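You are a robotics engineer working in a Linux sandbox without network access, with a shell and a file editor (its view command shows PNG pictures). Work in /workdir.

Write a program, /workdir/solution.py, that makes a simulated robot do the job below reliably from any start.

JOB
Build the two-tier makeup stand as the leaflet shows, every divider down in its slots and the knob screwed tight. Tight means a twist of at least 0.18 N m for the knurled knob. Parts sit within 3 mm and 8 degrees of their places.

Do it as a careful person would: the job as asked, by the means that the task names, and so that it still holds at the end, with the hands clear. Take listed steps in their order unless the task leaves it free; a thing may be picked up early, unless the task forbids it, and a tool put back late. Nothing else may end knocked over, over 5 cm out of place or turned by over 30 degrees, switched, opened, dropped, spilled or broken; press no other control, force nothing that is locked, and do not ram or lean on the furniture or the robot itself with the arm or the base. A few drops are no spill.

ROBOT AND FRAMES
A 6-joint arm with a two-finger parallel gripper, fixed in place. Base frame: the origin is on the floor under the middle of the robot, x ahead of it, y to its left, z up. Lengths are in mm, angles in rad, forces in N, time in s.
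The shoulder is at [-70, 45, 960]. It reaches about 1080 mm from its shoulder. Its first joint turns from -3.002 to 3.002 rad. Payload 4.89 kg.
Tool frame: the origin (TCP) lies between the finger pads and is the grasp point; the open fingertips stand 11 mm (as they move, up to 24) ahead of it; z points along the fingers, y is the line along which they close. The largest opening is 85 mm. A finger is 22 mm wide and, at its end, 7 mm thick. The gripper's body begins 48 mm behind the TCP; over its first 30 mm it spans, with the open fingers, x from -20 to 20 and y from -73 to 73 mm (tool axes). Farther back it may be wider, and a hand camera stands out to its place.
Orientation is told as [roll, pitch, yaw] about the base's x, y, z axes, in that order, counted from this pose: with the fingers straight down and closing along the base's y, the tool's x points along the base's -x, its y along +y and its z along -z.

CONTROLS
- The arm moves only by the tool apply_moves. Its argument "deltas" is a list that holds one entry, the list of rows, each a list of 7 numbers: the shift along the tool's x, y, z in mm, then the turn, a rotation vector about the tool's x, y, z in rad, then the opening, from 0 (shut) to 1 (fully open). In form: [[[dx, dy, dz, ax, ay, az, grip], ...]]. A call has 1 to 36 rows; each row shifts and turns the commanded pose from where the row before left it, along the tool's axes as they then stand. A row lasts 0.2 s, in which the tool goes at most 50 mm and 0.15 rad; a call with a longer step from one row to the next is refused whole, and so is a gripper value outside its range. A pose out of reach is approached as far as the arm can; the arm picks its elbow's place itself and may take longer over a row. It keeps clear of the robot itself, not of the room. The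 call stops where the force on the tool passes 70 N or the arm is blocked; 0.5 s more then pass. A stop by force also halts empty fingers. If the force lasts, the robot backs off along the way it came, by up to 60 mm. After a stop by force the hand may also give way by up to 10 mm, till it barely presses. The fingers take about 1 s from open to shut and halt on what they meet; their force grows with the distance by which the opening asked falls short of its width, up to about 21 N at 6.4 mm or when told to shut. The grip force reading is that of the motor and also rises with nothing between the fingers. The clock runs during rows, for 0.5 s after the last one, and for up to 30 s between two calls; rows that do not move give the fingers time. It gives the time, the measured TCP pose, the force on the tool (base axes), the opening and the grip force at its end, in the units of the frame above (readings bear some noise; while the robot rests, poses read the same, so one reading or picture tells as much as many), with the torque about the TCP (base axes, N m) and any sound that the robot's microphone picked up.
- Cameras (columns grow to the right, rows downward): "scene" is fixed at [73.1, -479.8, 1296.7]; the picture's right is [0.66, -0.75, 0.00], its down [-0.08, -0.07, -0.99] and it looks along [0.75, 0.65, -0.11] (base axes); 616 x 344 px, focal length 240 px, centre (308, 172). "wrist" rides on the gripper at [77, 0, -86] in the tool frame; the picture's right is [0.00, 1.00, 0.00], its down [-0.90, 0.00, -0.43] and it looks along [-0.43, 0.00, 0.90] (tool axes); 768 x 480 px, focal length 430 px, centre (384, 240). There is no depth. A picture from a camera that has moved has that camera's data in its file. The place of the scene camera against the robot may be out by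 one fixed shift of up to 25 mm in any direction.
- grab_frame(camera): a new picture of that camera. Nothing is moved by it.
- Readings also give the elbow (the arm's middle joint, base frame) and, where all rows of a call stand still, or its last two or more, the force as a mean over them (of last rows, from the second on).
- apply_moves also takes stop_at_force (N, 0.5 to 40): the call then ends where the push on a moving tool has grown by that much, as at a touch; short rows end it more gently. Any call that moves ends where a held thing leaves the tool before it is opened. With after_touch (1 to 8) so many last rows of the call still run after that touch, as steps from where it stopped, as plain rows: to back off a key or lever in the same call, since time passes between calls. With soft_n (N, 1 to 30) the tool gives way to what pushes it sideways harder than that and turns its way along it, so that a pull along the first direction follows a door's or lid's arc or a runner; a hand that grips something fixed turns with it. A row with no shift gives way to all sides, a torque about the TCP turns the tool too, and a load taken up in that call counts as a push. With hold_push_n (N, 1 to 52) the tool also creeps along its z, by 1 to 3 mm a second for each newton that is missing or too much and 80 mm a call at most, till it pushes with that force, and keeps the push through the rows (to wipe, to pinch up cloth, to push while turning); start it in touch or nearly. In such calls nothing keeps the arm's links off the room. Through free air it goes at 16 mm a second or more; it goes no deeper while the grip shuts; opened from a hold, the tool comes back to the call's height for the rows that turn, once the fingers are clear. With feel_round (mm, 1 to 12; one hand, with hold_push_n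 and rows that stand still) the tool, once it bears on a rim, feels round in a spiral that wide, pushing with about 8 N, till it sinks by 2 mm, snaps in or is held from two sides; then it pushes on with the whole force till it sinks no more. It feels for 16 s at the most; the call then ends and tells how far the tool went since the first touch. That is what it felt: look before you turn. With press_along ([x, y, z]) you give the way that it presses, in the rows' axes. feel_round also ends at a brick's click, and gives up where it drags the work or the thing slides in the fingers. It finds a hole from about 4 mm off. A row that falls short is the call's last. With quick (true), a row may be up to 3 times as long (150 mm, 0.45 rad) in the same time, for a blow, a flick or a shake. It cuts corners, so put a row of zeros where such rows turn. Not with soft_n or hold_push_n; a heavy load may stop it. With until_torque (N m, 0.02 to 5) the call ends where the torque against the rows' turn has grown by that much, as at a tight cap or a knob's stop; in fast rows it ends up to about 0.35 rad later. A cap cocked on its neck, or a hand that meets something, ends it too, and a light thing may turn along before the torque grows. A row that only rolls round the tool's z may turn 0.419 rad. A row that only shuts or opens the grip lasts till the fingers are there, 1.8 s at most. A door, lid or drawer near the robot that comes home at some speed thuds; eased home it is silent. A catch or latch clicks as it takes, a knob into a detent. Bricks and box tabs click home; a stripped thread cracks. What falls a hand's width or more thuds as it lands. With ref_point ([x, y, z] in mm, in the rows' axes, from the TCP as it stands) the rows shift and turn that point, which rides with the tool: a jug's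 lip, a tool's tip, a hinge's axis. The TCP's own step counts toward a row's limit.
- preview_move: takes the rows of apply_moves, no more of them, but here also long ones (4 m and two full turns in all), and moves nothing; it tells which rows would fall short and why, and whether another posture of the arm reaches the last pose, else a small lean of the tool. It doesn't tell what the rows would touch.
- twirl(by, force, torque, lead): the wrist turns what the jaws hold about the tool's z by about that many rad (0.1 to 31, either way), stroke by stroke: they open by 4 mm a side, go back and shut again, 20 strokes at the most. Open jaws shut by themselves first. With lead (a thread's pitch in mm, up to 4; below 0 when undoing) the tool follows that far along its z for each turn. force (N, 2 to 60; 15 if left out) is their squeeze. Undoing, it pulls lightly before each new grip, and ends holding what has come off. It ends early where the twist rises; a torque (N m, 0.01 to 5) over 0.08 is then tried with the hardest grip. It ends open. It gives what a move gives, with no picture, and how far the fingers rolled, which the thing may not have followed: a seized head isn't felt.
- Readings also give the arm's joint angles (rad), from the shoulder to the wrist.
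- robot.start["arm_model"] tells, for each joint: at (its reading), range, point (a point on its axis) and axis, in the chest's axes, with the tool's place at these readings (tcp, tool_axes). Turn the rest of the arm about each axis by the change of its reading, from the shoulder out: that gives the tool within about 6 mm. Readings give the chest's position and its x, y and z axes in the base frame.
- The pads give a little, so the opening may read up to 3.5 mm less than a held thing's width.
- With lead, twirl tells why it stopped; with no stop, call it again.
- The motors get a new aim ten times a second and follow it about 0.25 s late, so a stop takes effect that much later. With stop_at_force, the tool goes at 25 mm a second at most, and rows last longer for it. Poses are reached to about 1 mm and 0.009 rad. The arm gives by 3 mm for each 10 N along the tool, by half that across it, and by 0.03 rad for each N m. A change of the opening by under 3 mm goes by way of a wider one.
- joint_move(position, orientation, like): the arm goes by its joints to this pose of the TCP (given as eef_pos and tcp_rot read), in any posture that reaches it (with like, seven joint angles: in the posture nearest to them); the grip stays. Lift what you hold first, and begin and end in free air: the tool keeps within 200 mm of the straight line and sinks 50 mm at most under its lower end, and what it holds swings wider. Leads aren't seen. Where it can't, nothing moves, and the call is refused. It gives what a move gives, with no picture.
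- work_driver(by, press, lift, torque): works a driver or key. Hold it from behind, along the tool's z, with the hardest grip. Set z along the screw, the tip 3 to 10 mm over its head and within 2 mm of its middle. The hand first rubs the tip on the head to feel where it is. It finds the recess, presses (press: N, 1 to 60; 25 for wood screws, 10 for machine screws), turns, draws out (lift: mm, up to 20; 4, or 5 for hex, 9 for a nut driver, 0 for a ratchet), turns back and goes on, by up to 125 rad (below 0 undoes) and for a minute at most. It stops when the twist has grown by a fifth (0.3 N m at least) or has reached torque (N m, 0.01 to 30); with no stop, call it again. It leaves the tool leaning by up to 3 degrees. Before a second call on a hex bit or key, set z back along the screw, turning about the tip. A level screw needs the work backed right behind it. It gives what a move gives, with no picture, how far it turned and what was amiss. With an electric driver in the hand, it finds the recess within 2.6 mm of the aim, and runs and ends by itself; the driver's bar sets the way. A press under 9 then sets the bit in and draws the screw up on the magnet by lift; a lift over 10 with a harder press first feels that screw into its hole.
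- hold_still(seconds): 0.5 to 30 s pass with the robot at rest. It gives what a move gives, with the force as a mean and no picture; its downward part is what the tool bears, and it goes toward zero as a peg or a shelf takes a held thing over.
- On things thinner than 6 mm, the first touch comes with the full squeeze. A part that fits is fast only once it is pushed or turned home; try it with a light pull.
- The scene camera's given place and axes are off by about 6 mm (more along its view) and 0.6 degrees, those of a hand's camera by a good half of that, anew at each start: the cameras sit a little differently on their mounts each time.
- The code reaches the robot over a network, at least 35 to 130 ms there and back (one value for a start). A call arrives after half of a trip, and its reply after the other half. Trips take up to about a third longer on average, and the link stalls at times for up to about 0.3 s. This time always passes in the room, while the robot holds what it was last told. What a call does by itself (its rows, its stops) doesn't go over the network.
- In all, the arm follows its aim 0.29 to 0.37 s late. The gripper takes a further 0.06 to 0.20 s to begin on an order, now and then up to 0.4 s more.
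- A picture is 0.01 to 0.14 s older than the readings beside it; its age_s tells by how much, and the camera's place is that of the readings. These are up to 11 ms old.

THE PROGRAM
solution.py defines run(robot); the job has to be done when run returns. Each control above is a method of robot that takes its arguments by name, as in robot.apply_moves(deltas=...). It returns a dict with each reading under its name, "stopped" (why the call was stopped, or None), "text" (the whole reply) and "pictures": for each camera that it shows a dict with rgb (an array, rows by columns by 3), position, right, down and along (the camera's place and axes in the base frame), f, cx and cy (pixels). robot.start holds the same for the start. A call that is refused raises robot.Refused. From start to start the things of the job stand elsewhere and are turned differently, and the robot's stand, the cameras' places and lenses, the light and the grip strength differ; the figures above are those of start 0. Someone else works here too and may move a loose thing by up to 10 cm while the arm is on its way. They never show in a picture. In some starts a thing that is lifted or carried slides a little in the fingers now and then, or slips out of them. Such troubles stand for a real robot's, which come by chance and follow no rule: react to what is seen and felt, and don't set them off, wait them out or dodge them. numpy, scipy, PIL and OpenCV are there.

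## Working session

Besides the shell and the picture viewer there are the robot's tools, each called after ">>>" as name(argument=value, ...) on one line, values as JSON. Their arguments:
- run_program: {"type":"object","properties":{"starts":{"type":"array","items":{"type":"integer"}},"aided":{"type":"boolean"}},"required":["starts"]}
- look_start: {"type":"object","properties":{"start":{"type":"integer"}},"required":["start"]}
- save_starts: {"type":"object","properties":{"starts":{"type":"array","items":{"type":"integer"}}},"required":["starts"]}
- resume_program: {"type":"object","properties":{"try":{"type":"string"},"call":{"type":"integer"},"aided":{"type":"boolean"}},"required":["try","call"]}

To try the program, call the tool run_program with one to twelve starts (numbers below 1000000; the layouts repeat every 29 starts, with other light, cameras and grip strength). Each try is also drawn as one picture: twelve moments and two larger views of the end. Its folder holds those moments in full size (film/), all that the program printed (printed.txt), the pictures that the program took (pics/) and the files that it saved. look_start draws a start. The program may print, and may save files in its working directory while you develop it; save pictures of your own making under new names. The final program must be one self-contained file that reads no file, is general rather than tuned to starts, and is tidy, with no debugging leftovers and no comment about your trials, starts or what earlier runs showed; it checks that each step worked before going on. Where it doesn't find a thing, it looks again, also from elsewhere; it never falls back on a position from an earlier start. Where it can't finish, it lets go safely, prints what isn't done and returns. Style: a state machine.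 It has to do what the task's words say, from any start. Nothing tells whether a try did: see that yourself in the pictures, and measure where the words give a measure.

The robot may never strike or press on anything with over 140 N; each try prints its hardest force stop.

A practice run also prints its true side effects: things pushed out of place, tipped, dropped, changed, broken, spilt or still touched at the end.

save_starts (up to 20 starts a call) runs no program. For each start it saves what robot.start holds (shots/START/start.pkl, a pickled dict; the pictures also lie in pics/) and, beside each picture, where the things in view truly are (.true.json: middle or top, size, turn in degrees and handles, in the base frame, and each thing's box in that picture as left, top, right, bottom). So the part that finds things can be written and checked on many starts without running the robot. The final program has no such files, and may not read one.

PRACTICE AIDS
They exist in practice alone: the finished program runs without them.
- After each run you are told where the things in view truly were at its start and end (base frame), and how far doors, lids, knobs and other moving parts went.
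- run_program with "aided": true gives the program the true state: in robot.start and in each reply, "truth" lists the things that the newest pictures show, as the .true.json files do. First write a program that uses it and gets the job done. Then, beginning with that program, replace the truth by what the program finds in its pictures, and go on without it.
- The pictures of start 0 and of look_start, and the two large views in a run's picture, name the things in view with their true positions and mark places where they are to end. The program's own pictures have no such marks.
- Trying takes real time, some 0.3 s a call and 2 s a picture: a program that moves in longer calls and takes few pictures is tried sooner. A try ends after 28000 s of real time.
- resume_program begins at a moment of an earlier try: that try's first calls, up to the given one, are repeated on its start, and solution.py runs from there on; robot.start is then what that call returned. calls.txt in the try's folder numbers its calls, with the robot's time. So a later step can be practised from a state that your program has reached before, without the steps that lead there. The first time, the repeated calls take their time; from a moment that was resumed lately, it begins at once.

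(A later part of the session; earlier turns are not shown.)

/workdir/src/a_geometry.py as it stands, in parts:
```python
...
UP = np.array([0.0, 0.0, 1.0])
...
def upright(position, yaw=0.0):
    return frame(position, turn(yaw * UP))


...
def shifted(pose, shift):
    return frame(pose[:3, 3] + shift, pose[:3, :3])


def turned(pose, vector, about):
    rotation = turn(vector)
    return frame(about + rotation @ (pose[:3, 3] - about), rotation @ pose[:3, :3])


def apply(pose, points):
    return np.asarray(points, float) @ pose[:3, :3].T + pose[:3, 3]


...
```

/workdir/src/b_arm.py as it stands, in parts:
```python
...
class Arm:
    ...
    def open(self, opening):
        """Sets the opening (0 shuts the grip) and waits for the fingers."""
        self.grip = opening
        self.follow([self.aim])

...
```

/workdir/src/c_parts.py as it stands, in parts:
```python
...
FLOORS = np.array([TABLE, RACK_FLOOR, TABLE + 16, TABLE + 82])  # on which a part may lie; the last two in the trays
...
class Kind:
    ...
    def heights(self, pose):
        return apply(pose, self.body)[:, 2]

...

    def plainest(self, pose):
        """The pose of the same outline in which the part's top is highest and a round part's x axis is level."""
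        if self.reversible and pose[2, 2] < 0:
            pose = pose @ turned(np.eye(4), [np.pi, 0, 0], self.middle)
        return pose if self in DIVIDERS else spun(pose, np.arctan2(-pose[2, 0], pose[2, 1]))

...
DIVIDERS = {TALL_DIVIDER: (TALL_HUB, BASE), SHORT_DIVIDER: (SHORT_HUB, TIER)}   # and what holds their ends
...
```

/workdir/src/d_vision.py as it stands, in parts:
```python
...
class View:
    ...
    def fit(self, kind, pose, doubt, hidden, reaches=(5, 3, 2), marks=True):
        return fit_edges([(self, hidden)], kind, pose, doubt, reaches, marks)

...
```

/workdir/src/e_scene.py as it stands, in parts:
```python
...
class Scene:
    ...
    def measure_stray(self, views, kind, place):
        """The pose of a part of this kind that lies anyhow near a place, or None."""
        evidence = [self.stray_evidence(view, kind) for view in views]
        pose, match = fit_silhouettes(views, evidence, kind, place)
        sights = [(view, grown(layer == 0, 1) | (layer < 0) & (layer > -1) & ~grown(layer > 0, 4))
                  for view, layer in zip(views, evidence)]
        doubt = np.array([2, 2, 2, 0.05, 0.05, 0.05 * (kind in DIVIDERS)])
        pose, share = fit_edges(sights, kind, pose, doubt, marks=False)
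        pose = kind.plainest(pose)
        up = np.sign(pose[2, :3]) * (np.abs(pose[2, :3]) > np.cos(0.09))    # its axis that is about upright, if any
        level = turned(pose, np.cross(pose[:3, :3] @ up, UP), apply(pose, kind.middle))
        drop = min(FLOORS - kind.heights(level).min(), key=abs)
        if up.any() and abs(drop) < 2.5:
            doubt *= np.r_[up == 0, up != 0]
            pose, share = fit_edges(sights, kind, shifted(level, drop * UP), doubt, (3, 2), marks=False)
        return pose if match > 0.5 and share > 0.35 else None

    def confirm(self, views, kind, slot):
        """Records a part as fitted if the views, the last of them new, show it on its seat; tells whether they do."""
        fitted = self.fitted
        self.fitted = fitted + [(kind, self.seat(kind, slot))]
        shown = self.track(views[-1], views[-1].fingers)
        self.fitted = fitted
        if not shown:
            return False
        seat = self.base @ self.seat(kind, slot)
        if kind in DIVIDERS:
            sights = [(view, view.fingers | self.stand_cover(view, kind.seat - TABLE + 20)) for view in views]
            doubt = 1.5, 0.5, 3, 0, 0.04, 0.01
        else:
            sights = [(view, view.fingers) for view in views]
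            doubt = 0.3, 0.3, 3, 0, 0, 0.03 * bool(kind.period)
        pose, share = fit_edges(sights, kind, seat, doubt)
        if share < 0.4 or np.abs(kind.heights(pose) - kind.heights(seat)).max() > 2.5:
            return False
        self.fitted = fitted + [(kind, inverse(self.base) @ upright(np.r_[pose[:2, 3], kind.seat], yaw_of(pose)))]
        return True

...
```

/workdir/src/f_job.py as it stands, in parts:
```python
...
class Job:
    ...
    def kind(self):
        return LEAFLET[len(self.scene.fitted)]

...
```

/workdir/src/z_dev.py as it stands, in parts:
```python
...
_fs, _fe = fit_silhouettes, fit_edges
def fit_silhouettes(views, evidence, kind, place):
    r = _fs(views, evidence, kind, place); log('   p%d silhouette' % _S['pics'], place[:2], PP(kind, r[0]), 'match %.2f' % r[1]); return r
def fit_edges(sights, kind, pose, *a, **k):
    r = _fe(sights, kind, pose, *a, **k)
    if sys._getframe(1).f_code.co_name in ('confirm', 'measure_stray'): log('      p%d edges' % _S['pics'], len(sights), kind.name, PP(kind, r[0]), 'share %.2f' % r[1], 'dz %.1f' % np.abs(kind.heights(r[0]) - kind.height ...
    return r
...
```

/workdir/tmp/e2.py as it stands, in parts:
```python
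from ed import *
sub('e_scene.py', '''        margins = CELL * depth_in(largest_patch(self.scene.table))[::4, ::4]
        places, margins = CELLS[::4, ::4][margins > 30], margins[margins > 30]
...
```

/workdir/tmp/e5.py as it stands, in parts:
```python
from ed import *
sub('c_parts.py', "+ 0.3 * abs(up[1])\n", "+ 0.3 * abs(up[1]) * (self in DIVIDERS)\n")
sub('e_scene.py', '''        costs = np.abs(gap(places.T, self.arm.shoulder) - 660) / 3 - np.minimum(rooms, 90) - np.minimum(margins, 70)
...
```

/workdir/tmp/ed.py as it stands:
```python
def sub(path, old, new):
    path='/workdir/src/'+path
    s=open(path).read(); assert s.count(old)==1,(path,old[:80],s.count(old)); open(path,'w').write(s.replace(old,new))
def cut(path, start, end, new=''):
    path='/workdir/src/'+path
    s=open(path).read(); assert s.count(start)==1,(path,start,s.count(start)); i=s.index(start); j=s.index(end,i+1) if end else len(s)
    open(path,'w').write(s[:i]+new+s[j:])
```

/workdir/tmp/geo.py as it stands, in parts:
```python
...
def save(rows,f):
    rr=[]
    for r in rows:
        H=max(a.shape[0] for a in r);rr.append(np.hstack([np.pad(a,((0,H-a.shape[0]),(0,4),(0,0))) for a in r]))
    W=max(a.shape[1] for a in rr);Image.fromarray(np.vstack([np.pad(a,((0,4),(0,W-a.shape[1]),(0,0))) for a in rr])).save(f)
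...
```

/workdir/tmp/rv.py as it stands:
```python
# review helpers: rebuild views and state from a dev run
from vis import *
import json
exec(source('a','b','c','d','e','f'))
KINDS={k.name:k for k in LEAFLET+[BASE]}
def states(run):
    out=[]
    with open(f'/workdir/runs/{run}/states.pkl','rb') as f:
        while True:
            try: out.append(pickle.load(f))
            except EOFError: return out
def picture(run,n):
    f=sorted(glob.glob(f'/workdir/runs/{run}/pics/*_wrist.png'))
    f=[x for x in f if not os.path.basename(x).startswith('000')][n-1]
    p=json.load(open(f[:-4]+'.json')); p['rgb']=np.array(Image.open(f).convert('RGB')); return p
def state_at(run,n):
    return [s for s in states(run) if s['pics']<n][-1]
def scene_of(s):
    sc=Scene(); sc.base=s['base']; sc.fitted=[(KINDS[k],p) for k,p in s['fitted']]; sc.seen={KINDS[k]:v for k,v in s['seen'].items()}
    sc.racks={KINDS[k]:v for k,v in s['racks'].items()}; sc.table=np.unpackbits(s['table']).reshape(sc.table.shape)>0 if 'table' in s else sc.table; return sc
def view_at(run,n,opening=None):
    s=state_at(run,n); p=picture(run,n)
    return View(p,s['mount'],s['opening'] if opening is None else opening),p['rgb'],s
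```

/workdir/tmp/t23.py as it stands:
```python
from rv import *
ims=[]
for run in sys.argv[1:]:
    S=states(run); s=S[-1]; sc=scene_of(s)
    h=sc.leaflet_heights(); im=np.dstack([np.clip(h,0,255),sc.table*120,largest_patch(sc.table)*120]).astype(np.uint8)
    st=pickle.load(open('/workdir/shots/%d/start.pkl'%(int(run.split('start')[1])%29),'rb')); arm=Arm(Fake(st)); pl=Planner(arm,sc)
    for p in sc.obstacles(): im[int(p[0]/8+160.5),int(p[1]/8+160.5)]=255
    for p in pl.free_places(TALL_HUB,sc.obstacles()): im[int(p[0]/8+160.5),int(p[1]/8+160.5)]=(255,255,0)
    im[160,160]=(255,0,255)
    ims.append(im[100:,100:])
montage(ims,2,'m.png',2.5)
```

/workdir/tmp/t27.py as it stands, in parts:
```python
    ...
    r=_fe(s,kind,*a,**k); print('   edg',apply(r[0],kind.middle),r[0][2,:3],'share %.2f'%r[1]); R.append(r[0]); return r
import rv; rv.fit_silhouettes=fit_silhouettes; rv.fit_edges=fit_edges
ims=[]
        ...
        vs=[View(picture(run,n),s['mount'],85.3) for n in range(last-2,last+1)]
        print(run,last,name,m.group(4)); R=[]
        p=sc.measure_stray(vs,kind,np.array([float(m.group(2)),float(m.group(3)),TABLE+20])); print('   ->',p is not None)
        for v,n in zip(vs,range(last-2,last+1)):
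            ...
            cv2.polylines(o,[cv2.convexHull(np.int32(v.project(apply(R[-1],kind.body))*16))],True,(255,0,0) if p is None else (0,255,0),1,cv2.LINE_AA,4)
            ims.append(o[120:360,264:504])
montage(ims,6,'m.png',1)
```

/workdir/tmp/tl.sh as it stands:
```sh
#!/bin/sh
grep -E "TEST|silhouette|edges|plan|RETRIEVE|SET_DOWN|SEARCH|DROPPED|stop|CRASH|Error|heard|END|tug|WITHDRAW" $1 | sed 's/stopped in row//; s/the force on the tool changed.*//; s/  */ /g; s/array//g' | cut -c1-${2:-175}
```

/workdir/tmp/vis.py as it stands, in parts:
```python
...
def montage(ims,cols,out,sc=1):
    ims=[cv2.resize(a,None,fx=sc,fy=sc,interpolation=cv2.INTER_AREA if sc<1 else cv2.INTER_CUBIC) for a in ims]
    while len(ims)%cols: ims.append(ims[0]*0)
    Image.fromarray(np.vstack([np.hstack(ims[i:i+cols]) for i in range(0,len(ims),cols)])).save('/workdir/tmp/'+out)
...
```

```bash
cd /workdir; for s in 2 7 16 22; do echo == $s; sh tmp/tl.sh runs/021_start$s/log.txt 150 | grep -v edges | head -60; done; tail -12 runs/021_start22/log.txt
```

```text
== 2
 66.5 #35 heard: thud
 66.5 TEST drop knob at 208 from the base
 66.5 #35 p15 DROPPED knob w36.5 under 902.0 F [-0.3 0.1 0.1]
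 66.5 #35 p15 SEARCH knob w36.5 F [-0.3 0.1 0.1]
 82.4 p19 silhouette [248.9 476.02] mid[251.5 476.5 753.0] up[0.04 0.01 -1.00] low 740.0 err(0.5 0.5 1.0 y0.0 t180) match 0.93
 82.4 #43 p19 RETRIEVE knob w85.1 F [ 0. 0.4 -0.5]
 82.4 plan ('width 30', ([1.14, 0.62, 0. ]), ([ 1.18, -0.95, 0. ]), 'mid[496.0 496.0 755.0] up[0.71 0.71 0.00] low 740.0 err(245.0 20.0 3.0 y0.0 t180)
 102.4 #52 p22 SET_DOWN knob w29.6 under 802.1 F [-0.6 1. 0.2]
 115.8 #57 stop [501.1, 508.5, 763.7] [0.7, 0.3, -0.4] 12: 
 121.1 #61 p23 SEARCH knob w42.4 F [0.3 0.2 0.2]
 138.3 p27 silhouette [495.91 494.29] mid[498.0 496.8 755.2] up[-1.00 -0.06 0.06] low 740.0 err(1.0 0.8 0.2 y0.0 t90) match 0.92
 138.3 #69 p27 RETRIEVE knob w85.2 F [ 0.5 -0.5 -0.3]
 138.3 plan ('width 30', ([-1.95, -0.88, -0. ]), ([ 0.39, 0.7 , -0. ]), 'mid[496.0 496.0 752.5] up[0.00 -0.00 1.00] low 740.0 err(-1.0 0.0 -2.5 y0.0 t
 163.8 #79 p30 SET_DOWN knob w29.9 under 797.3 F [ 0. 0.8 -0.8]
 179.5 #85 stop [486.5, 491.2, 768.2] [-0.9, -0.4, -0.4] 11: 
 184.8 #89 p31 SEARCH knob w43.0 F [-0.5 0.3 1. ]
 201.4 p35 silhouette [494.19 493.75] mid[494.9 494.8 755.5] up[-0.95 0.28 0.17] low 740.0 err(-0.1 -0.2 3.5 y0.0 t0) match 0.96
 201.4 #97 p35 RETRIEVE knob w84.6 F [0.1 1.5 0.1]
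 201.4 plan ('width 30', ([ 0.84, -0.75, -0. ]), ([0.39, 0.66, 0. ]), 'mid[496.0 496.0 752.5] up[0.00 0.00 1.00] low 740.0 err(1.0 1.0 0.5 y0.0 t0)')
 221.4 #106 p38 SET_DOWN knob w29.6 under 796.5 F [-1.1 -0.4 -0.5]
 234.1 #111 stop [487.0, 492.3, 768.9] [-0.2, 0.2, 0.4] 10: 
 239.5 #115 p39 SEARCH knob w42.4 F [-0.8 -0.2 0.2]
 256.0 p43 silhouette [497.56 489.13] mid[499.6 491.5 755.2] up[-0.85 -0.53 -0.03] low 740.0 err(0.6 0.5 1.2 y0.0 t90) match 0.93
 256.0 #123 p43 RETRIEVE knob w85.5 F [-0.2 0.5 -0.4]
 256.0 plan ('width 30', ([0.39, 0.62, 0. ]), ([ 1.18, -0.95, -0. ]), 'mid[496.0 496.0 752.5] up[0.00 -0.00 1.00] low 740.0 err(-3.0 5.0 -1.5 y0.0 t90
 278.0 #134 p47 SET_DOWN knob w28.8 under 796.9 F [-0.4 0.4 -0.3]
 291.4 #139 stop [500.5, 508.1, 765.8] [0.6, -0.9, 0.8] 11: 
 296.7 #143 p48 SEARCH knob w42.0 F [ 0.3 -0.5 0.3]
 313.7 p52 silhouette [495.71 497.6 ] mid[496.6 498.5 755.5] up[-0.93 0.35 0.13] low 740.0 err(-0.4 -0.5 3.5 y0.0 t0) match 0.96
 313.7 #151 p52 RETRIEVE knob w85.0 F [ 0.7 -0.2 -0.7]
 313.7 plan ('width 30', ([ 0.9 , -0.75, 0. ]), ([ 0.39, 0.69, -0. ]), 'mid[496.0 496.0 752.5] up[-0.00 0.00 1.00] low 740.0 err(-1.0 -3.0 0.5 y0.0 t0
 333.9 #160 p55 SET_DOWN knob w30.1 under 796.3 F [-1. -0.3 -0.1]
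 346.8 #165 stop [485.2, 491.9, 768.4] [0.2, -0.2, 0.5] 10: 
 352.0 #169 p56 SEARCH knob w42.1 F [-0.4 -0.2 0. ]
 368.5 p60 silhouette [492.44 497.02] mid[494.3 499.3 755.6] up[-0.97 -0.24 -0.06] low 740.0 err(1.3 0.3 0.6 y0.0 t90) match 0.92
 368.5 #177 p60 RETRIEVE knob w85.0 F [0.1 0.5 0. ]
 368.5 plan ('width 30', ([0.4 , 0.62, 0. ]), ([ 1.18, -0.95, 0. ]), 'mid[496.0 496.0 752.5] up[0.00 -0.00 1.00] low 740.0 err(3.0 -3.0 -2.5 y0.0 t90)
 390.1 #188 p64 SET_DOWN knob w28.8 under 796.9 F [ 0.3 0.2 -0.1]
 403.6 #193 stop [499.7, 507.5, 764.7] [0.4, -0.2, 0.4] 12: 
 410.6 TEST FAILED (visits) knob
 430.9 #211 heard: thud
 430.9 TEST drop short hub at 101 from the base
 430.9 #211 p69 DROPPED short hub w44.0 under 902.0 F [-0.6 0.6 0.4]
 430.9 #211 p69 SEARCH short hub w44.0 F [-0.6 0.6 0.4]
 447.2 p73 silhouette [386.66 480.1 ] mid[385.8 480.3 756.1] up[0.06 0.00 1.00] low 740.0 err(-0.2 1.3 1.1 y-23.5 t0) match 0.90
 447.2 TEST OK short hub
 470.5 #232 heard: thud
 470.5 TEST drop top disc at 255 from the base
 470.5 #232 p77 DROPPED top disc w56.5 under 902.0 F [ 0. -0.3 -0.4]
 470.5 #232 p77 SEARCH top disc w56.5 F [ 0. -0.3 -0.4]
 485.6 p81 silhouette [117.1 799.89] mid[116.6 808.1 745.7] up[-0.05 -0.02 1.00] low 740.0 err(-0.4 0.1 1.7 y0.0 t0) match 0.87
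 485.6 TEST OK top disc
 509.6 #253 heard: thud
 509.6 TEST drop upper tier at 230 from the base
 509.6 #253 p85 DROPPED upper tier w27.2 under 902.0 F [-0.3 -0.7 0.7]
 509.6 #253 p85 SEARCH upper tier w27.2 F [-0.3 -0.7 0.7]
 526.2 p89 silhouette [489.19 397.27] mid[496.1 404.0 749.1] up[-0.00 0.00 1.00] low 740.0 err(0.1 0.0 0.1 y16.2 t0) match 0.82
 526.2 TEST OK upper tier
 526.2 END real 559 cpu 39 pics 89
== 7
 59.5 #33 heard: thud
 59.5 TEST drop knob at 127 from the base
 59.5 #33 p14 DROPPED knob w36.3 under 902.0 F [-0.3 0.6 -0.1]
 59.5 #33 p14 SEARCH knob w36.3 F [-0.3 0.6 -0.1]
 75.6 p18 silhouette [262.89 550.83] mid[263.8 552.7 756.0] up[-0.94 -0.32 -0.12] low 740.0 err(0.8 0.7 1.0 y0.0 t90) match 0.89
 75.6 #41 p18 RETRIEVE knob w85.3 F [ 0.3 0.9 -0.4]
 75.6 plan ('width 30', ([-3.06, -0.88, -0. ]), ([ 1.18, 0.7 , -0. ]), 'mid[256.0 616.0 752.5] up[0.00 -0.00 1.00] low 740.0 err(-7.0 64.0 -2.5 y0.0 t
 93.5 #50 p21 SET_DOWN knob w29.6 under 796.5 F [ 0.9 0.9 -0.8]
 108.8 #55 stop [254.0, 604.0, 767.0] [0.0, 0.7, 0.3] 12: 
 114.1 #59 p22 SEARCH knob w42.3 F [ 0.2 -0.2 0. ]
 130.4 p26 silhouette [257.71 612.48] mid[258.4 613.5 755.4] up[-0.98 0.15 0.10] low 740.0 err(0.4 -0.5 3.4 y0.0 t0) match 0.85
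 130.4 #67 p26 RETRIEVE knob w84.9 F [-0.3 0.6 -0.6]
 130.4 plan ('width 30', ([ 1.34, -0. , 0. ]), ([ 1.18, -0.11, 0. ]), 'mid[256.0 616.0 755.0] up[0.00 1.00 0.00] low 740.0 err(-2.0 2.0 3.0 y0.0 t0)')
 153.9 #81 p31 SET_DOWN knob w30.0 under 797.1 F [0.1 0.1 0.4]
 164.6 #86 stop [257.0, 620.3, 770.4] [0.3, 0.0, 0.7] 12: 
 170.0 #90 p32 SEARCH knob w42.3 F [-0.3 -0.1 -0.2]
 186.6 p36 silhouette [253.21 613.38] mid[255.9 616.0 755.1] up[-0.84 -0.17 0.52] low 740.0 err(1.9 1.0 3.1 y0.0 t0) match 0.84
 186.6 #98 p36 RETRIEVE knob w85.3 F [-0.2 0.4 -0.2]
 186.6 plan ('width 30', ([0.22, 0.5 , 0. ]), ([-0. , -0.52, 0. ]), 'mid[256.0 616.0 752.5] up[-0.00 0.00 1.00] low 740.0 err(2.0 1.0 0.5 y0.0 t0)')
 209.9 #111 p41 SET_DOWN knob w29.6 under 792.0 F [ 0.4 -1. -0.8]
 222.1 #116 stop [262.8, 616.6, 770.2] [0.0, 0.4, 0.4] 11: 
 227.6 #120 p42 SEARCH knob w41.2 F [-0.1 -0.2 -0.6]
 245.4 p46 silhouette [251.16 615.6 ] mid[251.2 618.3 755.5] up[-0.89 0.16 0.42] low 740.0 err(-0.8 0.3 0.5 y0.0 t59) match 0.90
 245.4 #128 p46 RETRIEVE knob w85.3 F [0.2 0. 1.1]
 245.4 plan ('width 30', ([ 0.05, -0.5 , -0. ]), ([ 1.18, 0.59, -0. ]), 'mid[256.0 616.0 752.5] up[0.00 -0.00 1.00] low 740.0 err(4.0 -2.0 -2.5 y0.0 t
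 269.3 #139 p50 SET_DOWN knob w28.9 under 795.5 F [ 0.9 0.6 -0.5]
 283.0 #144 stop [253.2, 608.3, 767.9] [0.4, -0.7, 0.3] 13: 
 288.3 #148 p51 SEARCH knob w41.8 F [ 0. -0.9 -0.5]
 304.8 p55 silhouette [256.38 616.86] mid[257.2 617.7 755.5] up[-0.99 0.01 0.15] low 740.0 err(0.2 -0.3 3.5 y0.0 t0) match 0.84
 304.8 #156 p55 RETRIEVE knob w85.2 F [ 0.5 0.4 -0.2]
 304.8 plan ('width 30', ([1.35, 0.12, 0. ]), ([ 1.18, -0.02, -0. ]), 'mid[256.0 616.0 755.0] up[-0.00 1.00 0.00] low 740.0 err(-1.0 -2.0 3.0 y0.0 t0)
 329.3 #170 p60 SET_DOWN knob w29.4 under 796.9 F [ 0. 0.6 -0.8]
 339.7 #175 stop [257.0, 619.0, 772.4] [0.4, 0.5, 0.6] 11: 
 345.0 #179 p61 SEARCH knob w42.5 F [ 0.2 -0.1 -0.4]
 361.2 p65 silhouette [254.96 614.38] mid[257.3 615.6 755.3] up[-0.83 -0.28 0.49] low 740.0 err(2.3 0.6 3.3 y0.0 t0) match 0.84
 361.2 #187 p65 RETRIEVE knob w84.9 F [-0.3 0.2 0.1]
 361.2 plan ('width 30', ([-0. , 0.5, 0. ]), ([-0. , -0.57, -0. ]), 'mid[256.0 616.0 752.5] up[0.00 -0.00 1.00] low 740.0 err(1.0 1.0 0.5 y0.0 t0)')
 385.7 #200 p70 SET_DOWN knob w29.3 under 793.6 F [-0.4 0.3 -0.6]
 397.7 #205 stop [263.9, 613.6, 769.2] [-0.6, -0.3, 0.2] 10: 
 404.7 TEST FAILED (visits) knob
 425.6 #223 heard: thud
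 425.6 TEST drop short hub at 102 from the base
 425.6 #223 p75 DROPPED short hub w44.0 under 902.0 F [-0.2 1. 0.1]
 425.6 #223 p75 SEARCH short hub w44.0 F [-0.2 1. 0.1]
 441.7 p79 silhouette [527.7 325.15] mid[527.3 325.6 755.8] up[0.03 0.03 1.00] low 740.0 err(0.3 0.6 0.8 y-4.2 t180) match 0.79
 441.7 TEST OK short hub
 470.1 #244 heard: thud
 470.1 TEST drop top disc at 193 from the base
 470.1 #244 p83 DROPPED top disc w56.2 under 902.0 F [ 0. -0.1 -0.1]
 470.1 #244 p83 SEARCH top disc w56.2 F [ 0. -0.1 -0.1]
 488.6 p87 silhouette [395.44 789.72] mid[398.4 797.2 745.6] up[-0.04 0.02 1.00] low 740.0 err(0.4 0.2 1.6 y0.0 t0) match 0.84
 488.6 TEST OK top disc
 511.6 #265 heard: thud
 511.6 TEST drop upper tier at 159 from the base
 511.6 #265 p91 DROPPED upper tier w27.3 under 902.0 F [-0.7 0.1 -1.4]
 511.6 #265 p91 SEARCH upper tier w27.3 F [-0.7 0.1 -1.4]
 526.7 p95 silhouette [546.76 419.96] mid[554.2 425.1 749.3] up[-0.00 0.00 1.00] low 740.0 err(0.2 0.1 0.3 y-11.3 t0) match 0.85
 526.7 TEST OK upper tier
 526.7 END real 561 cpu 38 pics 95
== 16
 66.5 #35 heard: thud
 66.5 TEST drop knob at 261 from the base
 66.5 #35 p15 DROPPED knob w35.9 under 902.0 F [-0.4 0.5 -0.7]
 66.5 #35 p15 SEARCH knob w35.9 F [-0.4 0.5 -0.7]
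 81.7 p19 silhouette [417.17 749.81] mid[418.9 753.8 753.9] up[0.09 0.08 -0.99] low 740.0 err(-0.1 -0.2 1.9 y0.0 t180) match 0.99
 81.7 #43 p19 RETRIEVE knob w85.4 F [ 0.1 -0.4 -0.4]
 81.7 plan ('width 30', ([ 0.86, -0.25, 0. ]), ([ 0.39, -0.25, -0. ]), 'mid[616.0 352.0 752.5] up[0.00 -0.00 -1.00] low 740.0 err(197.0 -402.0 0.5 y0.
 104.5 #57 p24 SET_DOWN knob w29.5 under 802.2 F [ 0.2 -0.5 0. ]
 117.8 #62 stop [618.9, 352.8, 766.3] [-0.1, 0.4, 0.4] 11: 
 122.9 #66 p25 SEARCH knob w42.4 F [ 0.5 -1. -0.5]
 139.1 p29 silhouette [612.33 349.12] mid[615.4 351.5 753.7] up[-0.10 0.03 -0.99] low 740.0 err(0.4 0.5 1.7 y0.0 t180) match 0.97
 139.1 #74 p29 RETRIEVE knob w85.1 F [-0.5 0.1 -0.3]
 139.1 plan ('width 30', ([-0.48, -0.87, -0. ]), ([0.39, 0.7 , 0. ]), 'mid[616.0 352.0 755.0] up[0.38 0.92 0.00] low 740.0 err(1.0 1.0 3.0 y0.0 t180)'
 165.3 #87 p34 SET_DOWN knob w30.0 under 802.0 F [-0.4 -0.3 -0.4]
 178.0 #92 stop [604.8, 347.3, 767.1] [0.2, -0.6, 1.1] 9: 
 183.1 #96 p35 SEARCH knob w41.9 F [-0.4 0.4 0.6]
 200.1 p39 silhouette [618.63 347.33] mid[618.6 347.4 755.8] up[-0.93 0.36 -0.09] low 740.0 err(0.6 -0.6 0.8 y0.0 t90) match 0.92
 200.1 #104 p39 RETRIEVE knob w85.2 F [ 1.1 -0.4 -0.6]
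 200.1 plan ('width 30', ([ 0.38, -0.87, 0. ]), ([0.39, 0.7 , 0. ]), 'mid[616.0 352.0 752.5] up[0.00 -0.00 1.00] low 740.0 err(-2.0 4.0 -2.5 y0.0 t90)
 223.2 #118 p44 SET_DOWN knob w29.0 under 797.5 F [ 0.4 -0.4 0.6]
 236.3 #123 stop [606.2, 349.9, 767.4] [0.7, -1.0, 0.7] 11: 
 241.4 #127 p45 SEARCH knob w42.4 F [0.9 0.3 0.4]
 258.0 p49 silhouette [613.12 352.96] mid[613.7 353.4 755.5] up[-0.94 0.28 0.16] low 740.0 err(-0.3 -0.6 3.5 y0.0 t0) match 0.91
 258.0 #135 p49 RETRIEVE knob w85.3 F [0.2 0.4 0.7]
 258.0 plan ('width 30', ([ 0.52, -0.75, -0. ]), ([0.39, 0.65, 0. ]), 'mid[616.0 352.0 752.5] up[-0.00 0.00 1.00] low 740.0 err(2.0 -2.0 0.5 y0.0 t0)'
 281.0 #149 p54 SET_DOWN knob w29.6 under 796.4 F [-0.8 0.1 -0.3]
 293.1 #154 stop [608.1, 349.2, 770.1] [0.0, -1.1, 1.0] 9: 
 298.2 #158 p55 SEARCH knob w42.8 F [0.5 0. 0.8]
 314.3 p59 silhouette [613.31 356.16] mid[614.0 357.3 755.4] up[-1.00 -0.03 -0.04] low 740.0 err(-1.0 0.3 0.4 y0.0 t90) match 0.90
 314.3 #166 p59 RETRIEVE knob w84.9 F [ 0.6 0.2 -0.6]
 314.3 plan ('width 30', ([ 0.3 , -0.87, 0. ]), ([0.39, 0.7 , 0. ]), 'mid[616.0 352.0 752.5] up[0.00 0.00 1.00] low 740.0 err(1.0 -5.0 -2.5 y0.0 t90)'
 334.5 #175 p62 SET_DOWN knob w29.8 under 796.8 F [-0.6 0.5 -0.6]
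 347.5 #180 stop [606.7, 348.3, 766.0] [0.0, -0.4, 0.5] 11: 
 352.8 #184 p63 SEARCH knob w41.9 F [-0.1 0.2 -0.1]
 368.9 p67 silhouette [612.52 349.58] mid[615.8 352.0 753.7] up[-0.09 0.05 -0.99] low 740.0 err(0.8 0.0 1.7 y0.0 t180) match 0.97
 368.9 #192 p67 RETRIEVE knob w85.3 F [-0.4 0.4 0.6]
 368.9 plan ('width 30', ([-0.58, -0.87, -0. ]), ([ 0.39, 0.7 , -0. ]), 'mid[616.0 352.0 755.0] up[0.38 0.92 -0.00] low 740.0 err(1.0 0.0 3.0 y0.0 t18
 395.3 #201 p70 SET_DOWN knob w30.1 under 802.6 F [ 0.1 0. -0.8]
 408.5 #206 stop [606.6, 347.7, 767.1] [-0.1, -0.2, 0.7] 11: 
 415.3 TEST FAILED (visits) knob
 432.8 TEST drop short hub at 142 from the base
 432.8 #224 p75 DROPPED short hub w44.2 under 902.0 F [ 0.5 -0.1 1.6]
 432.8 #224 p75 SEARCH short hub w44.2 F [ 0.5 -0.1 1.6]
 447.2 p79 silhouette [426.97 392.24] mid[426.6 391.7 759.3] up[-1.00 0.06 0.02] low 740.0 err(0.6 0.7 0.3 y-24.2 t90) match 0.93
 447.2 #232 p79 RETRIEVE short hub w85.1 F [ 0.5 -0.1 -0.2]
 447.2 plan ('width 38', ([-1.95, -0.88, 0. ]), ([0.39, 0.7 , 0. ]), 'mid[592.0 328.0 755.0] up[0.00 -0.00 -1.00] low 740.0 err(166.0 -63.0 -4.0 y44.5
 476.3 #247 p84 SET_DOWN short hub w37.6 under 809.3 F [ 0.6 -0.8 -0.5]
 492.0 #253 stop [582.7, 323.4, 766.3] [-0.5, -0.3, -0.1] 10: 
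 496.9 #257 p85 SEARCH short hub w50.7 F [-0.9 0.4 0.5]
 513.3 p89 silhouette [599.43 336.68] mid[591.6 330.0 758.0] up[0.16 0.04 0.99] low 740.0 err(2.6 2.0 3.0 y-12.1 t0) match 0.82
 513.3 TEST OK short hub
 615.1 #314 p113 SEARCH top disc w85.2 F [ 0.05 0.07 -0.13]
 634.1 p117 silhouette [691.35 683.56] mid[728.3 781.1 842.0] up[-0.58 0.40 0.72] low 822.0 err(453.3 127.1 98.0 y0.0 t0) match 0.92
 651.7 p120 silhouette [768.47 576.2 ] mid[832.3 542.0 873.3] up[-0.73 -0.04 -0.68] low 852.6 err(557.3 -112.0 129.3 y0.0 t0) match 0.73
 651.7 #328 p120 RETRIEVE top disc w85.2 F [0.7 0.9 0.9]
 651.7 plan None
 654.4 TEST FAILED (the hand can't get at the top disc) top disc
 675.1 #342 heard: thud
 675.1 TEST drop upper tier at 152 from the base
 675.1 #342 p124 DROPPED upper tier w27.2 under 902.0 F [-0.7 1.4 1. ]
== 22
 52.7 CRASH Traceback (most recent call last):
TypeError: 'NoneType' object is not subscriptable
 52.7 END real 50 cpu 9 pics 12
  File "solution.py", line 1699, in g
    r = f(self, *a, **k); after(self, r, *a, **k); return r
                          ~~~~~^^^^^^^^^^^^^^^^^^
  File "solution.py", line 1717, in <lambda>
    wrapm(Job, 'choose_grip', lambda s, r: log('   grip lean %.2f slot' % heading_lean_roll(s.grip)[1], s.slot))
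                                                                          ~~~~~~~~~~~~~~~~~^^^^^^^^
  File "solution.py", line 94, in heading_lean_roll
    roll, pitch, yaw = Rotation.from_matrix(pose[:3, :3] @ FINGERS_DOWN).as_euler('xyz')
                                            ~~~~^^^^^^^^
TypeError: 'NoneType' object is not subscriptable

  52.7 END real 50 cpu 9 pics 12
```

```bash
cd /workdir/tmp; sed -i "s/wrapm(Job, 'choose_grip', lambda s, r: log(/wrapm(Job, 'choose_grip', lambda s, r: s.grip is None or log(/" ../src/z_dev.py; sed -i 's/ims.append(o\[120:360,264:504\])/ims.append(cv2.resize(o[240-H:240+H,384-H:384+H],(240,240),interpolation=cv2.INTER_CUBIC))/; s/^ims=\[\]$/ims=[]; H=int(os.environ.get("H",120))/' t27.py; sed -i 's/^import rv; rv.fit_silhouettes=fit_silhouettes; rv.fit_edges=fit_edges$/import rv; rv.fit_silhouettes=fit_silhouettes; rv.fit_edges=fit_edges/' t27.py; cat > t28.py <<'EOF'
from rv import *
ims=[]
for run,lasts in (('021_start2',(19,27,35,43)),('021_start7',(18,26,36,46)),('021_start16',(19,49))):
    for last in lasts:
        for n in range(last-2,last+1):
            ims.append(picture(run,n)['rgb'][240-50:240+50,384-50:384+50])
montage(ims,6,'m.png',2.4)
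EOF
python3 t28.py
```

```text
(no output)
```

View /workdir/tmp/m.png

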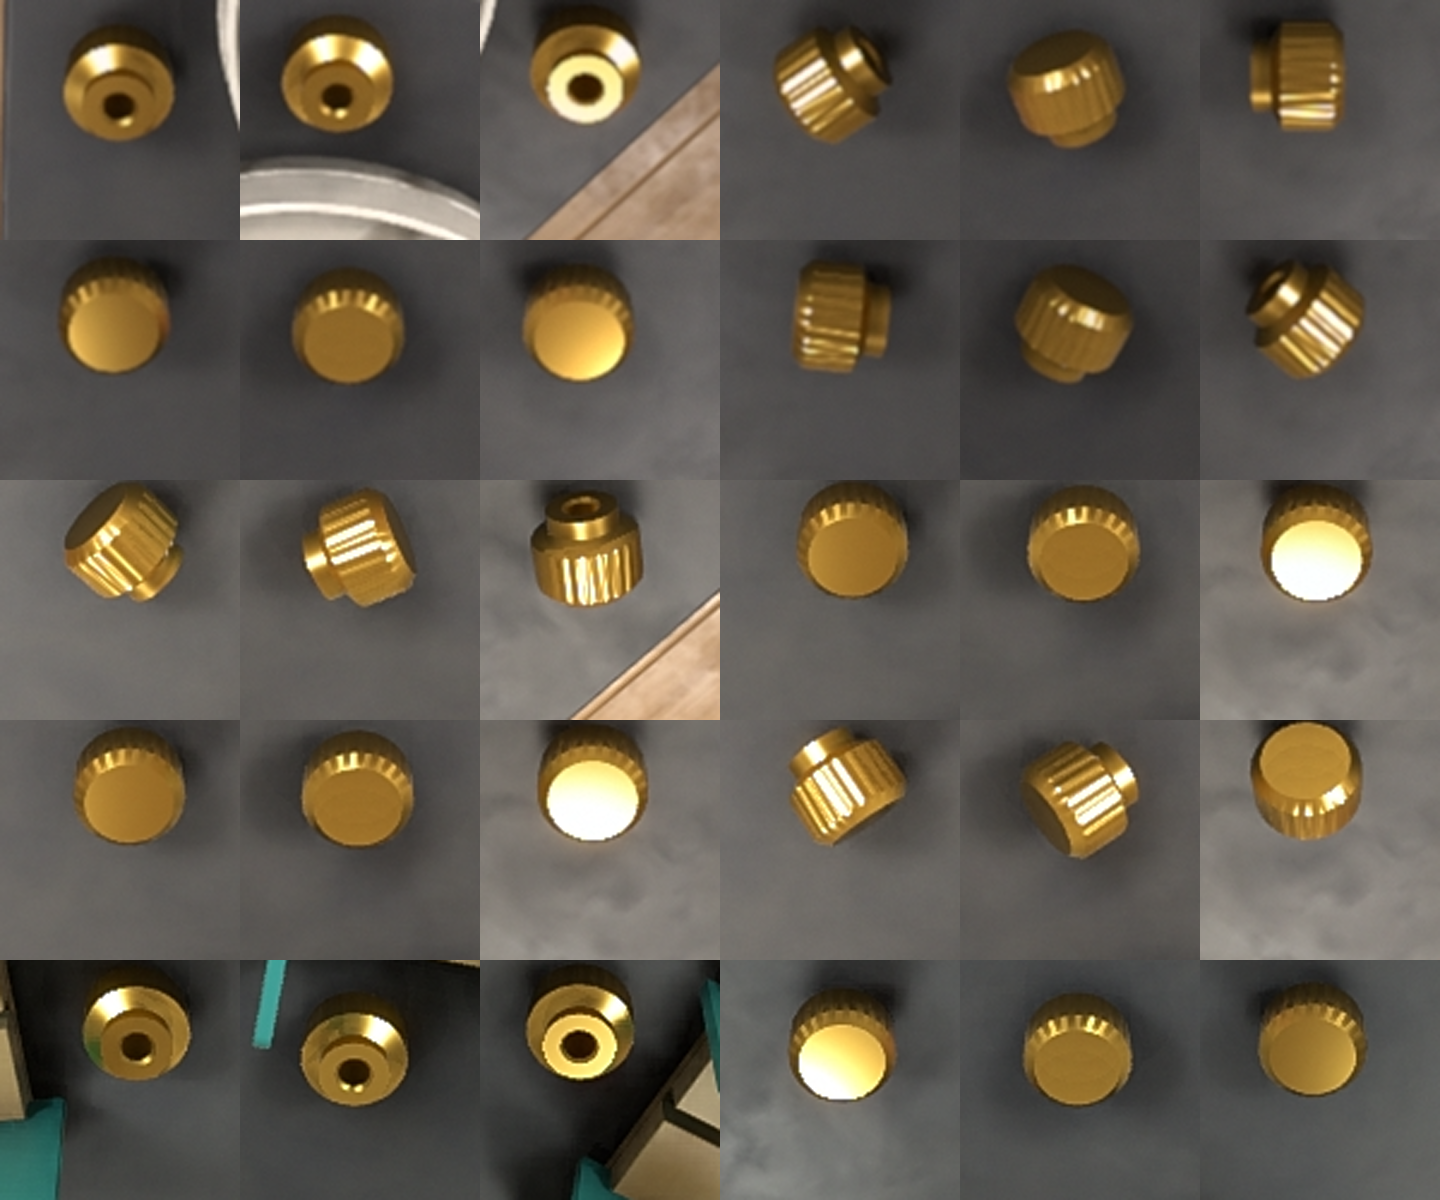

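```bash
cd /workdir/tmp; cat > e3.py <<'EOF'
from ed import *
cut('e_scene.py', "        doubt = np.array([2, 2, 2, 0.05, 0.05, 0.05 * (kind in DIVIDERS)])\n", "    def confirm(self", '''        poses = [pose]
        if kind not in DIVIDERS:    # their silhouettes are much the same from all sides
            poses.append(upright(np.r_[apply(pose, kind.middle)[:2], kind.heights(pose).min()]))
            poses += [kind.flipped(pose) for pose in poses if not kind.reversible]
        pose, share = max((fit_resting(sights, kind, pose) for pose in poses), key=lambda fit: fit[1])
        return pose if match > 0.5 and share > 0.35 else None

''')
sub('d_vision.py', '''def fit_silhouettes(views''', '''def fit_resting(sights, kind, pose):
    """Fits a part that lies anyhow; if it is about level on a floor, takes it to be exactly so."""
    doubt = np.array([2, 2, 2, 0.05, 0.05, 0.05 * (kind in DIVIDERS)])
    pose, share = fit_edges(sights, kind, pose, doubt, marks=False)
    pose = kind.plainest(pose)
    up = np.sign(pose[2, :3]) * (np.abs(pose[2, :3]) > np.cos(0.09))    # its axis that is about upright, if any
    level = turned(pose, np.cross(pose[:3, :3] @ up, UP), apply(pose, kind.middle))
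    drop = min(FLOORS - kind.heights(level).min(), key=abs)
    if up.any() and abs(drop) < 2.5:
        doubt *= np.r_[up == 0, up != 0]
        pose = fit_edges(sights, kind, shifted(level, drop * UP), doubt, (3, 2), marks=False)[0]
    return pose, share


def fit_silhouettes(views''')
sub('c_parts.py', '''    def plainest(self, pose):''', '''    def flipped(self, pose):
        return pose @ turned(np.eye(4), [np.pi, 0, 0], self.middle)

    def plainest(self, pose):''')
sub('c_parts.py', '''            pose = pose @ turned(np.eye(4), [np.pi, 0, 0], self.middle)
        return pose if''', '''            pose = self.flipped(pose)
        return pose if''')
sub('z_dev.py', "in ('confirm', 'measure_stray')", "in ('confirm', 'fit_resting')")
EOF
python3 e3.py; python3 - <<'EOF'
s=open('t27.py').read()
s=s.replace("import rv; rv.fit_silhouettes=fit_silhouettes; rv.fit_edges=fit_edges","""import rv; rv.fit_silhouettes=fit_silhouettes
_fr=fit_resting
def fr(s,kind,p):
    r=_fr(s,kind,p); print('   rest',apply(r[0],kind.middle),r[0][2,:3],'%.2f'%r[1]); return r
rv.fit_resting=fr""")
s=s.replace("print('   ->',p is not None)","print('   ->',p is not None and p[2,2].round(2)); R+=[p]*(p is not None)")
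s=s.replace("print(run,last,name,m.group(4))","print(run,last,name,m.group(4).split('low')[1])")
open('t27.py','w').write(s)
EOF
H=50 python3 t27.py 021_start2:19,27,35,43,52,60,73 021_start7:18,26,36,46,55,79 021_start16:19,39,49,59,79,89 2>&1 | sed 's/  */ /g'
```

```text
021_start2 19 knob 740.0 err(0.5 0.5 1.0 y0.0 t180) match 0.93
 sil [251.51 476.66 753.25] [ 0.06 -0.02 -1. ] match 0.93
 rest [251.39 476.36 752.5 ] [-0. 0. -1.] 0.93
 rest [251.06 476.31 748.85] [0. 0.02 1. ] 0.93
 rest [250.99 476.23 748.91] [0. 0.04 1. ] 0.93
 rest [251.38 476.37 752.5 ] [-0. 0. -1.] 0.92
 -> 1.0
021_start2 27 knob 740.0 err(1.0 0.8 0.2 y0.0 t90) match 0.92
 sil [497.94 496.75 755.22] [-1. -0.05 0.06] match 0.92
 rest [498.21 496.45 755. ] [-0. 1. 0.] 0.86
 rest [496.93 494.98 752.5 ] [0. 0. 1.] 0.48
 rest [497.47 494.62 755. ] [-0. 1. -0.] 0.49
 rest [496.94 495.07 758.5 ] [ 0. 0. -1.] 0.41
 -> 0.0
021_start2 35 knob 740.0 err(-0.1 -0.2 3.5 y0.0 t0) match 0.96
 sil [494.89 494.67 755.55] [-0.96 0.23 0.17] match 0.96
 rest [494.38 494.38 755.26] [0. 0.99 0.17] 0.56
 rest [495.39 495.47 752.5 ] [0. 0. 1.] 0.79
 rest [495.98 496.17 754.96] [ 0. 0.99 -0.12] 0.67
 rest [495.37 495.31 758.5 ] [ 0. 0. -1.] 0.79
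 -> 1.0
021_start2 43 knob 740.0 err(0.6 0.5 1.2 y0.0 t90) match 0.93
 sil [499.59 491.42 755.23] [-0.99 -0.15 -0.02] match 0.93
 rest [499.27 491.26 755. ] [-0. 1. -0.] 0.85
 rest [498.03 490.32 752.5 ] [-0. 0. 1.] 0.44
 rest [497.68 490.54 755. ] [-0. 1. -0.] 0.47
 rest [497.94 490.23 758.5 ] [ 0. 0. -1.] 0.43
 -> -0.0
021_start2 52 knob 740.0 err(-0.4 -0.5 3.5 y0.0 t0) match 0.96
 sil [496.41 498.6 755.46] [-0.88 0.45 0.14] match 0.96
 rest [496.32 498.3 754.45] [0. 0.99 0.15] 0.61
 rest [496.92 498.97 752.5 ] [-0. 0. 1.] 0.79
 rest [497.74 499.84 755. ] [-0. 1. -0.] 0.68
 rest [496.91 499.01 758.5 ] [-0. 0. -1.] 0.80
 -> -1.0
021_start2 60 knob 740.0 err(1.3 0.3 0.6 y0.0 t90) match 0.92
 sil [494.26 499.34 755.62] [-0.8 -0.6 -0.07] match 0.92
 rest [493.89 499.28 755. ] [-0. 1. -0.] 0.88
 rest [492.86 498.22 752.5 ] [0. 0. 1.] 0.45
 rest [492.27 498.49 755. ] [0. 1. 0.] 0.50
 rest [492.9 498.25 758.5 ] [-0. 0. -1.] 0.42
 -> -0.0
021_start2 73 short hub 740.0 err(-0.2 1.3 1.1 y-23.5 t0) match 0.90
 sil [386.2 480.4 755.38] [0.01 0.02 1. ] match 0.89
 rest [386.11 479.56 755. ] [-0. 0. 1.] 0.80
 rest [386.09 479.61 755. ] [-0. 0. 1.] 0.78
 -> 1.0
021_start7 18 knob 740.0 err(0.8 0.7 1.0 y0.0 t90) match 0.89
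 sil [263.87 552.77 755.96] [-0.73 -0.67 -0.11] match 0.88
 rest [263.77 552.79 755. ] [ 0. 1. -0.] 0.84
 rest [262.26 552.66 752.5 ] [-0. 0. 1.] 0.52
 rest [262.57 552.7 755. ] [-0. 1. 0.] 0.50
 rest [263.71 552.81 755.81] [-0. 0.04 -1. ] 0.44
 -> -0.0
021_start7 26 knob 740.0 err(0.4 -0.5 3.4 y0.0 t0) match 0.85
 sil [260.12 614.71 755.1 ] [-0.84 -0.14 0.53] match 0.84
 rest [259.8 614.79 754.05] [0. 0.85 0.52] 0.71
 rest [257.82 614.22 752.5 ] [0. 0. 1.] 0.82
 rest [256.48 614.05 755.86] [ 0. 0.82 -0.57] 0.62
 rest [258. 614.15 758.5 ] [ 0. 0. -1.] 0.92
 -> -1.0
021_start7 36 knob 740.0 err(1.9 1.0 3.1 y0.0 t0) match 0.84
 sil [255.67 616.33 754.87] [-0.8 -0.19 0.57] match 0.84
 rest [255.67 616.16 754.24] [0. 0.83 0.55] 0.65
 rest [253.9 615.3 752.5] [0. 0. 1.] 0.87
 rest [252.73 614.47 755.75] [ 0. 0.81 -0.58] 0.57
 rest [253.95 615.25 758.5 ] [ 0. 0. -1.] 0.92
 -> -1.0
021_start7 46 knob 740.0 err(-0.8 0.3 0.5 y0.0 t59) match 0.90
 sil [251.22 618.44 755.47] [-0.83 0.35 0.43] match 0.89
 rest [251.12 618.4 755.29] [-0. 0.9 0.43] 0.80
 rest [252.99 618.23 752.5 ] [-0. 0. 1.] 0.56
 rest [252.84 618.32 752.44] [-0. 0.9 -0.43] 0.53
 rest [249.82 618.14 752.5 ] [-0. 0. -1.] 0.43
 -> 0.43
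021_start7 55 knob 740.0 err(0.2 -0.3 3.5 y0.0 t0) match 0.84
 sil [257.34 617.77 755.45] [-0.99 0.02 0.13] match 0.85
 rest [256.87 617.06 754.94] [-0. 0.99 0.14] 0.68
 rest [256.95 618.25 752.5 ] [0. 0. 1.] 0.87
 rest [257.39 619.3 755.2 ] [ 0. 1. -0.09] 0.63
 rest [257. 618.27 758.5 ] [ 0. 0. -1.] 0.92
 -> -1.0
021_start7 79 short hub 740.0 err(0.3 0.6 0.8 y-4.2 t180) match 0.79
 sil [527.44 325.49 756.17] [0.05 0.04 1. ] match 0.79
 rest [526.96 325.09 755. ] [-0. 0. 1.] 0.79
 rest [526.98 325.08 755. ] [-0. 0. 1.] 0.78
 -> 1.0
021_start16 19 knob 740.0 err(-0.1 -0.2 1.9 y0.0 t180) match 0.99
 sil [419.18 753.63 753.95] [ 0.11 0.07 -0.99] match 0.99
 rest [419.63 753.8 752.5 ] [ 0. 0. -1.] 0.91
 rest [419.36 753.72 748.98] [0. 0.01 1. ] 0.91
 rest [419.25 753.75 749.01] [-0. 0.06 1. ] 0.91
 rest [419.63 753.76 752.5 ] [-0. 0. -1.] 0.91
 -> 1.0
021_start16 39 knob 740.0 err(0.6 -0.6 0.8 y0.0 t90) match 0.92
 sil [618.6 347.2 755.71] [-0.68 0.73 -0.08] match 0.92
 rest [618.3 347.57 755. ] [ 0. 1. -0.] 0.80
 rest [620.04 348.14 752.5 ] [-0. 0. 1.] 0.52
 rest [619.44 347.76 758.39] [-0. 1. 0.05] 0.43
 rest [619.66 347.95 758.5 ] [ 0. 0. -1.] 0.35
 -> -0.0
021_start16 49 knob 740.0 err(-0.3 -0.6 3.5 y0.0 t0) match 0.91
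 sil [613.67 353.47 755.5 ] [-0.93 0.32 0.16] match 0.91
 rest [613.23 353.19 754.52] [0. 0.99 0.17] 0.66
 rest [614.3 353.67 752.5 ] [0. 0. 1.] 0.78
 rest [615.18 354.28 755.23] [-0. 0.99 -0.11] 0.66
 rest [614.29 353.65 758.5 ] [ 0. 0. -1.] 0.85
 -> -1.0
021_start16 59 knob 740.0 err(-1.0 0.3 0.4 y0.0 t90) match 0.90
 sil [613.88 357.93 755.38] [-0.59 0.22 0.78] match 0.87
 rest [614.02 357.63 754.89] [-0. 0.64 0.77] 0.55
 rest [613.93 356.81 752.5 ] [0. 0. 1.] 0.45
 rest [615.23 356.91 757.21] [ 0. 0.63 -0.78] 0.50
 rest [613.71 356.73 758.5 ] [-0. 0. -1.] 0.47
 -> 0.77
021_start16 79 short hub 740.0 err(0.6 0.7 0.3 y-24.2 t90) match 0.93
 sil [426.48 391.61 759.03] [-0.98 0.19 0. ] match 0.92
 rest [426.29 391.19 759. ] [-0. 1. 0.] 0.92
 rest [426.98 390.92 757.83] [-0. 0.13 0.99] 0.31
 -> 0.0
021_start16 89 short hub 740.0 err(2.6 2.0 3.0 y-12.1 t0) match 0.82
 sil [591.7 329.78 757.89] [0.16 0.05 0.99] match 0.82
 rest [590.22 328.2 755. ] [-0. 0. 1.] 0.87
 rest [590.28 328.18 755. ] [0. 0. 1.] 0.86
 -> 1.0
```

```bash
cd /workdir/tmp; grep -n "p1[5-9] \|p2[0-4] \|#4[3-9]\|#5[0-7]" ../runs/021_start16/log.txt | cut -c1-170 | head -24; cat > t29.py <<'EOF'
from rv import *
run=sys.argv[1]
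montage([picture(run,int(n))['rgb'] for n in sys.argv[2:]],3,'m.png',0.62)
EOF
python3 t29.py 021_start16 13 16 18 20 23 24
```

```text
49:  60.8       p15 fit knob [416.4 812.0 740.0 y0.0] share 0.84 d [0.17 0.18 0.  ] 0.0 err(0.4 1.0 -0.5 y0.0 t0)
51:  60.8 #32 p15 LIFT knob w30.2 under 740.4 F [ 0.21 -0.16  0.09]
54:  66.5 #35 p15 DROPPED knob w35.9 under 902.0 F [-0.4  0.5 -0.7]
55:  66.5 #35 p15 SEARCH knob w35.9  F [-0.4  0.5 -0.7]
56:  68.5       p16 fit base [572.7 527.5 740.0 y18.2] share 0.72 d [ 0.86 -0.03  0.  ] 0.2 err(1.7 -0.5 0.0 y0.2 t0)
57:  81.7    p19 silhouette [417.17 749.81] mid[418.9 753.8 753.9] up[0.09 0.08 -0.99] low 740.0 err(-0.1 -0.2 1.9 y0.0 t180) match 0.99
58:  81.7       p19 edges 3 knob mid[419.5 753.6 753.9] up[0.03 0.04 -1.00] low 740.8 err(0.5 -0.4 1.9 y0.0 t180) share 0.91 dz 1.1
59:  81.7       p19 edges 3 knob mid[419.7 753.8 752.5] up[-0.00 0.00 -1.00] low 740.0 err(0.7 -0.2 0.5 y0.0 t180) share 0.83 dz 0.0
60:  81.7 #43 p19 RETRIEVE knob w85.4  F [ 0.1 -0.4 -0.4]
62:  90.4       p20 fit knob [419.4 753.9 766.2 y-130.6] share 0.92 d [-0.23  0.08  1.21] 0.0 err(0.4 -0.1 1.7 y0.0 t180)
63: 104.5 #57 p24 SET_DOWN knob w29.5 under 802.2 F [ 0.2 -0.5  0. ]
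```

View /workdir/tmp/m.png

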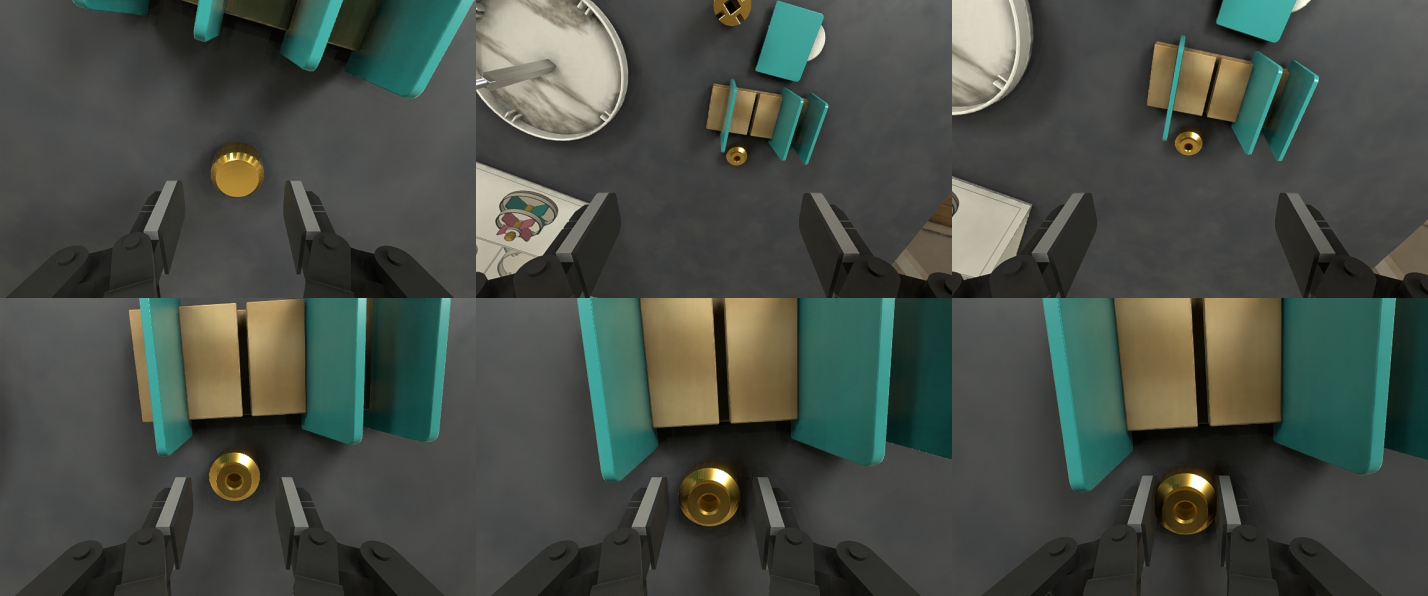

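```bash
cd /workdir/tmp; python3 t23.py 021_start16 021_start7 021_start2 && cp m.png m1.png; python3 t29.py 021_start16 114 118 119; python3 -c "
from PIL import Image
a=Image.open('m1.png').crop((0,0,1100,1100)).resize((800,800)); b=Image.open('m.png'); c=Image.new('RGB',(1430,1100)); c.paste(a,(0,0)); c.paste(b,(0,800)); c.save('m.png')"
```

```text
(no output)
```

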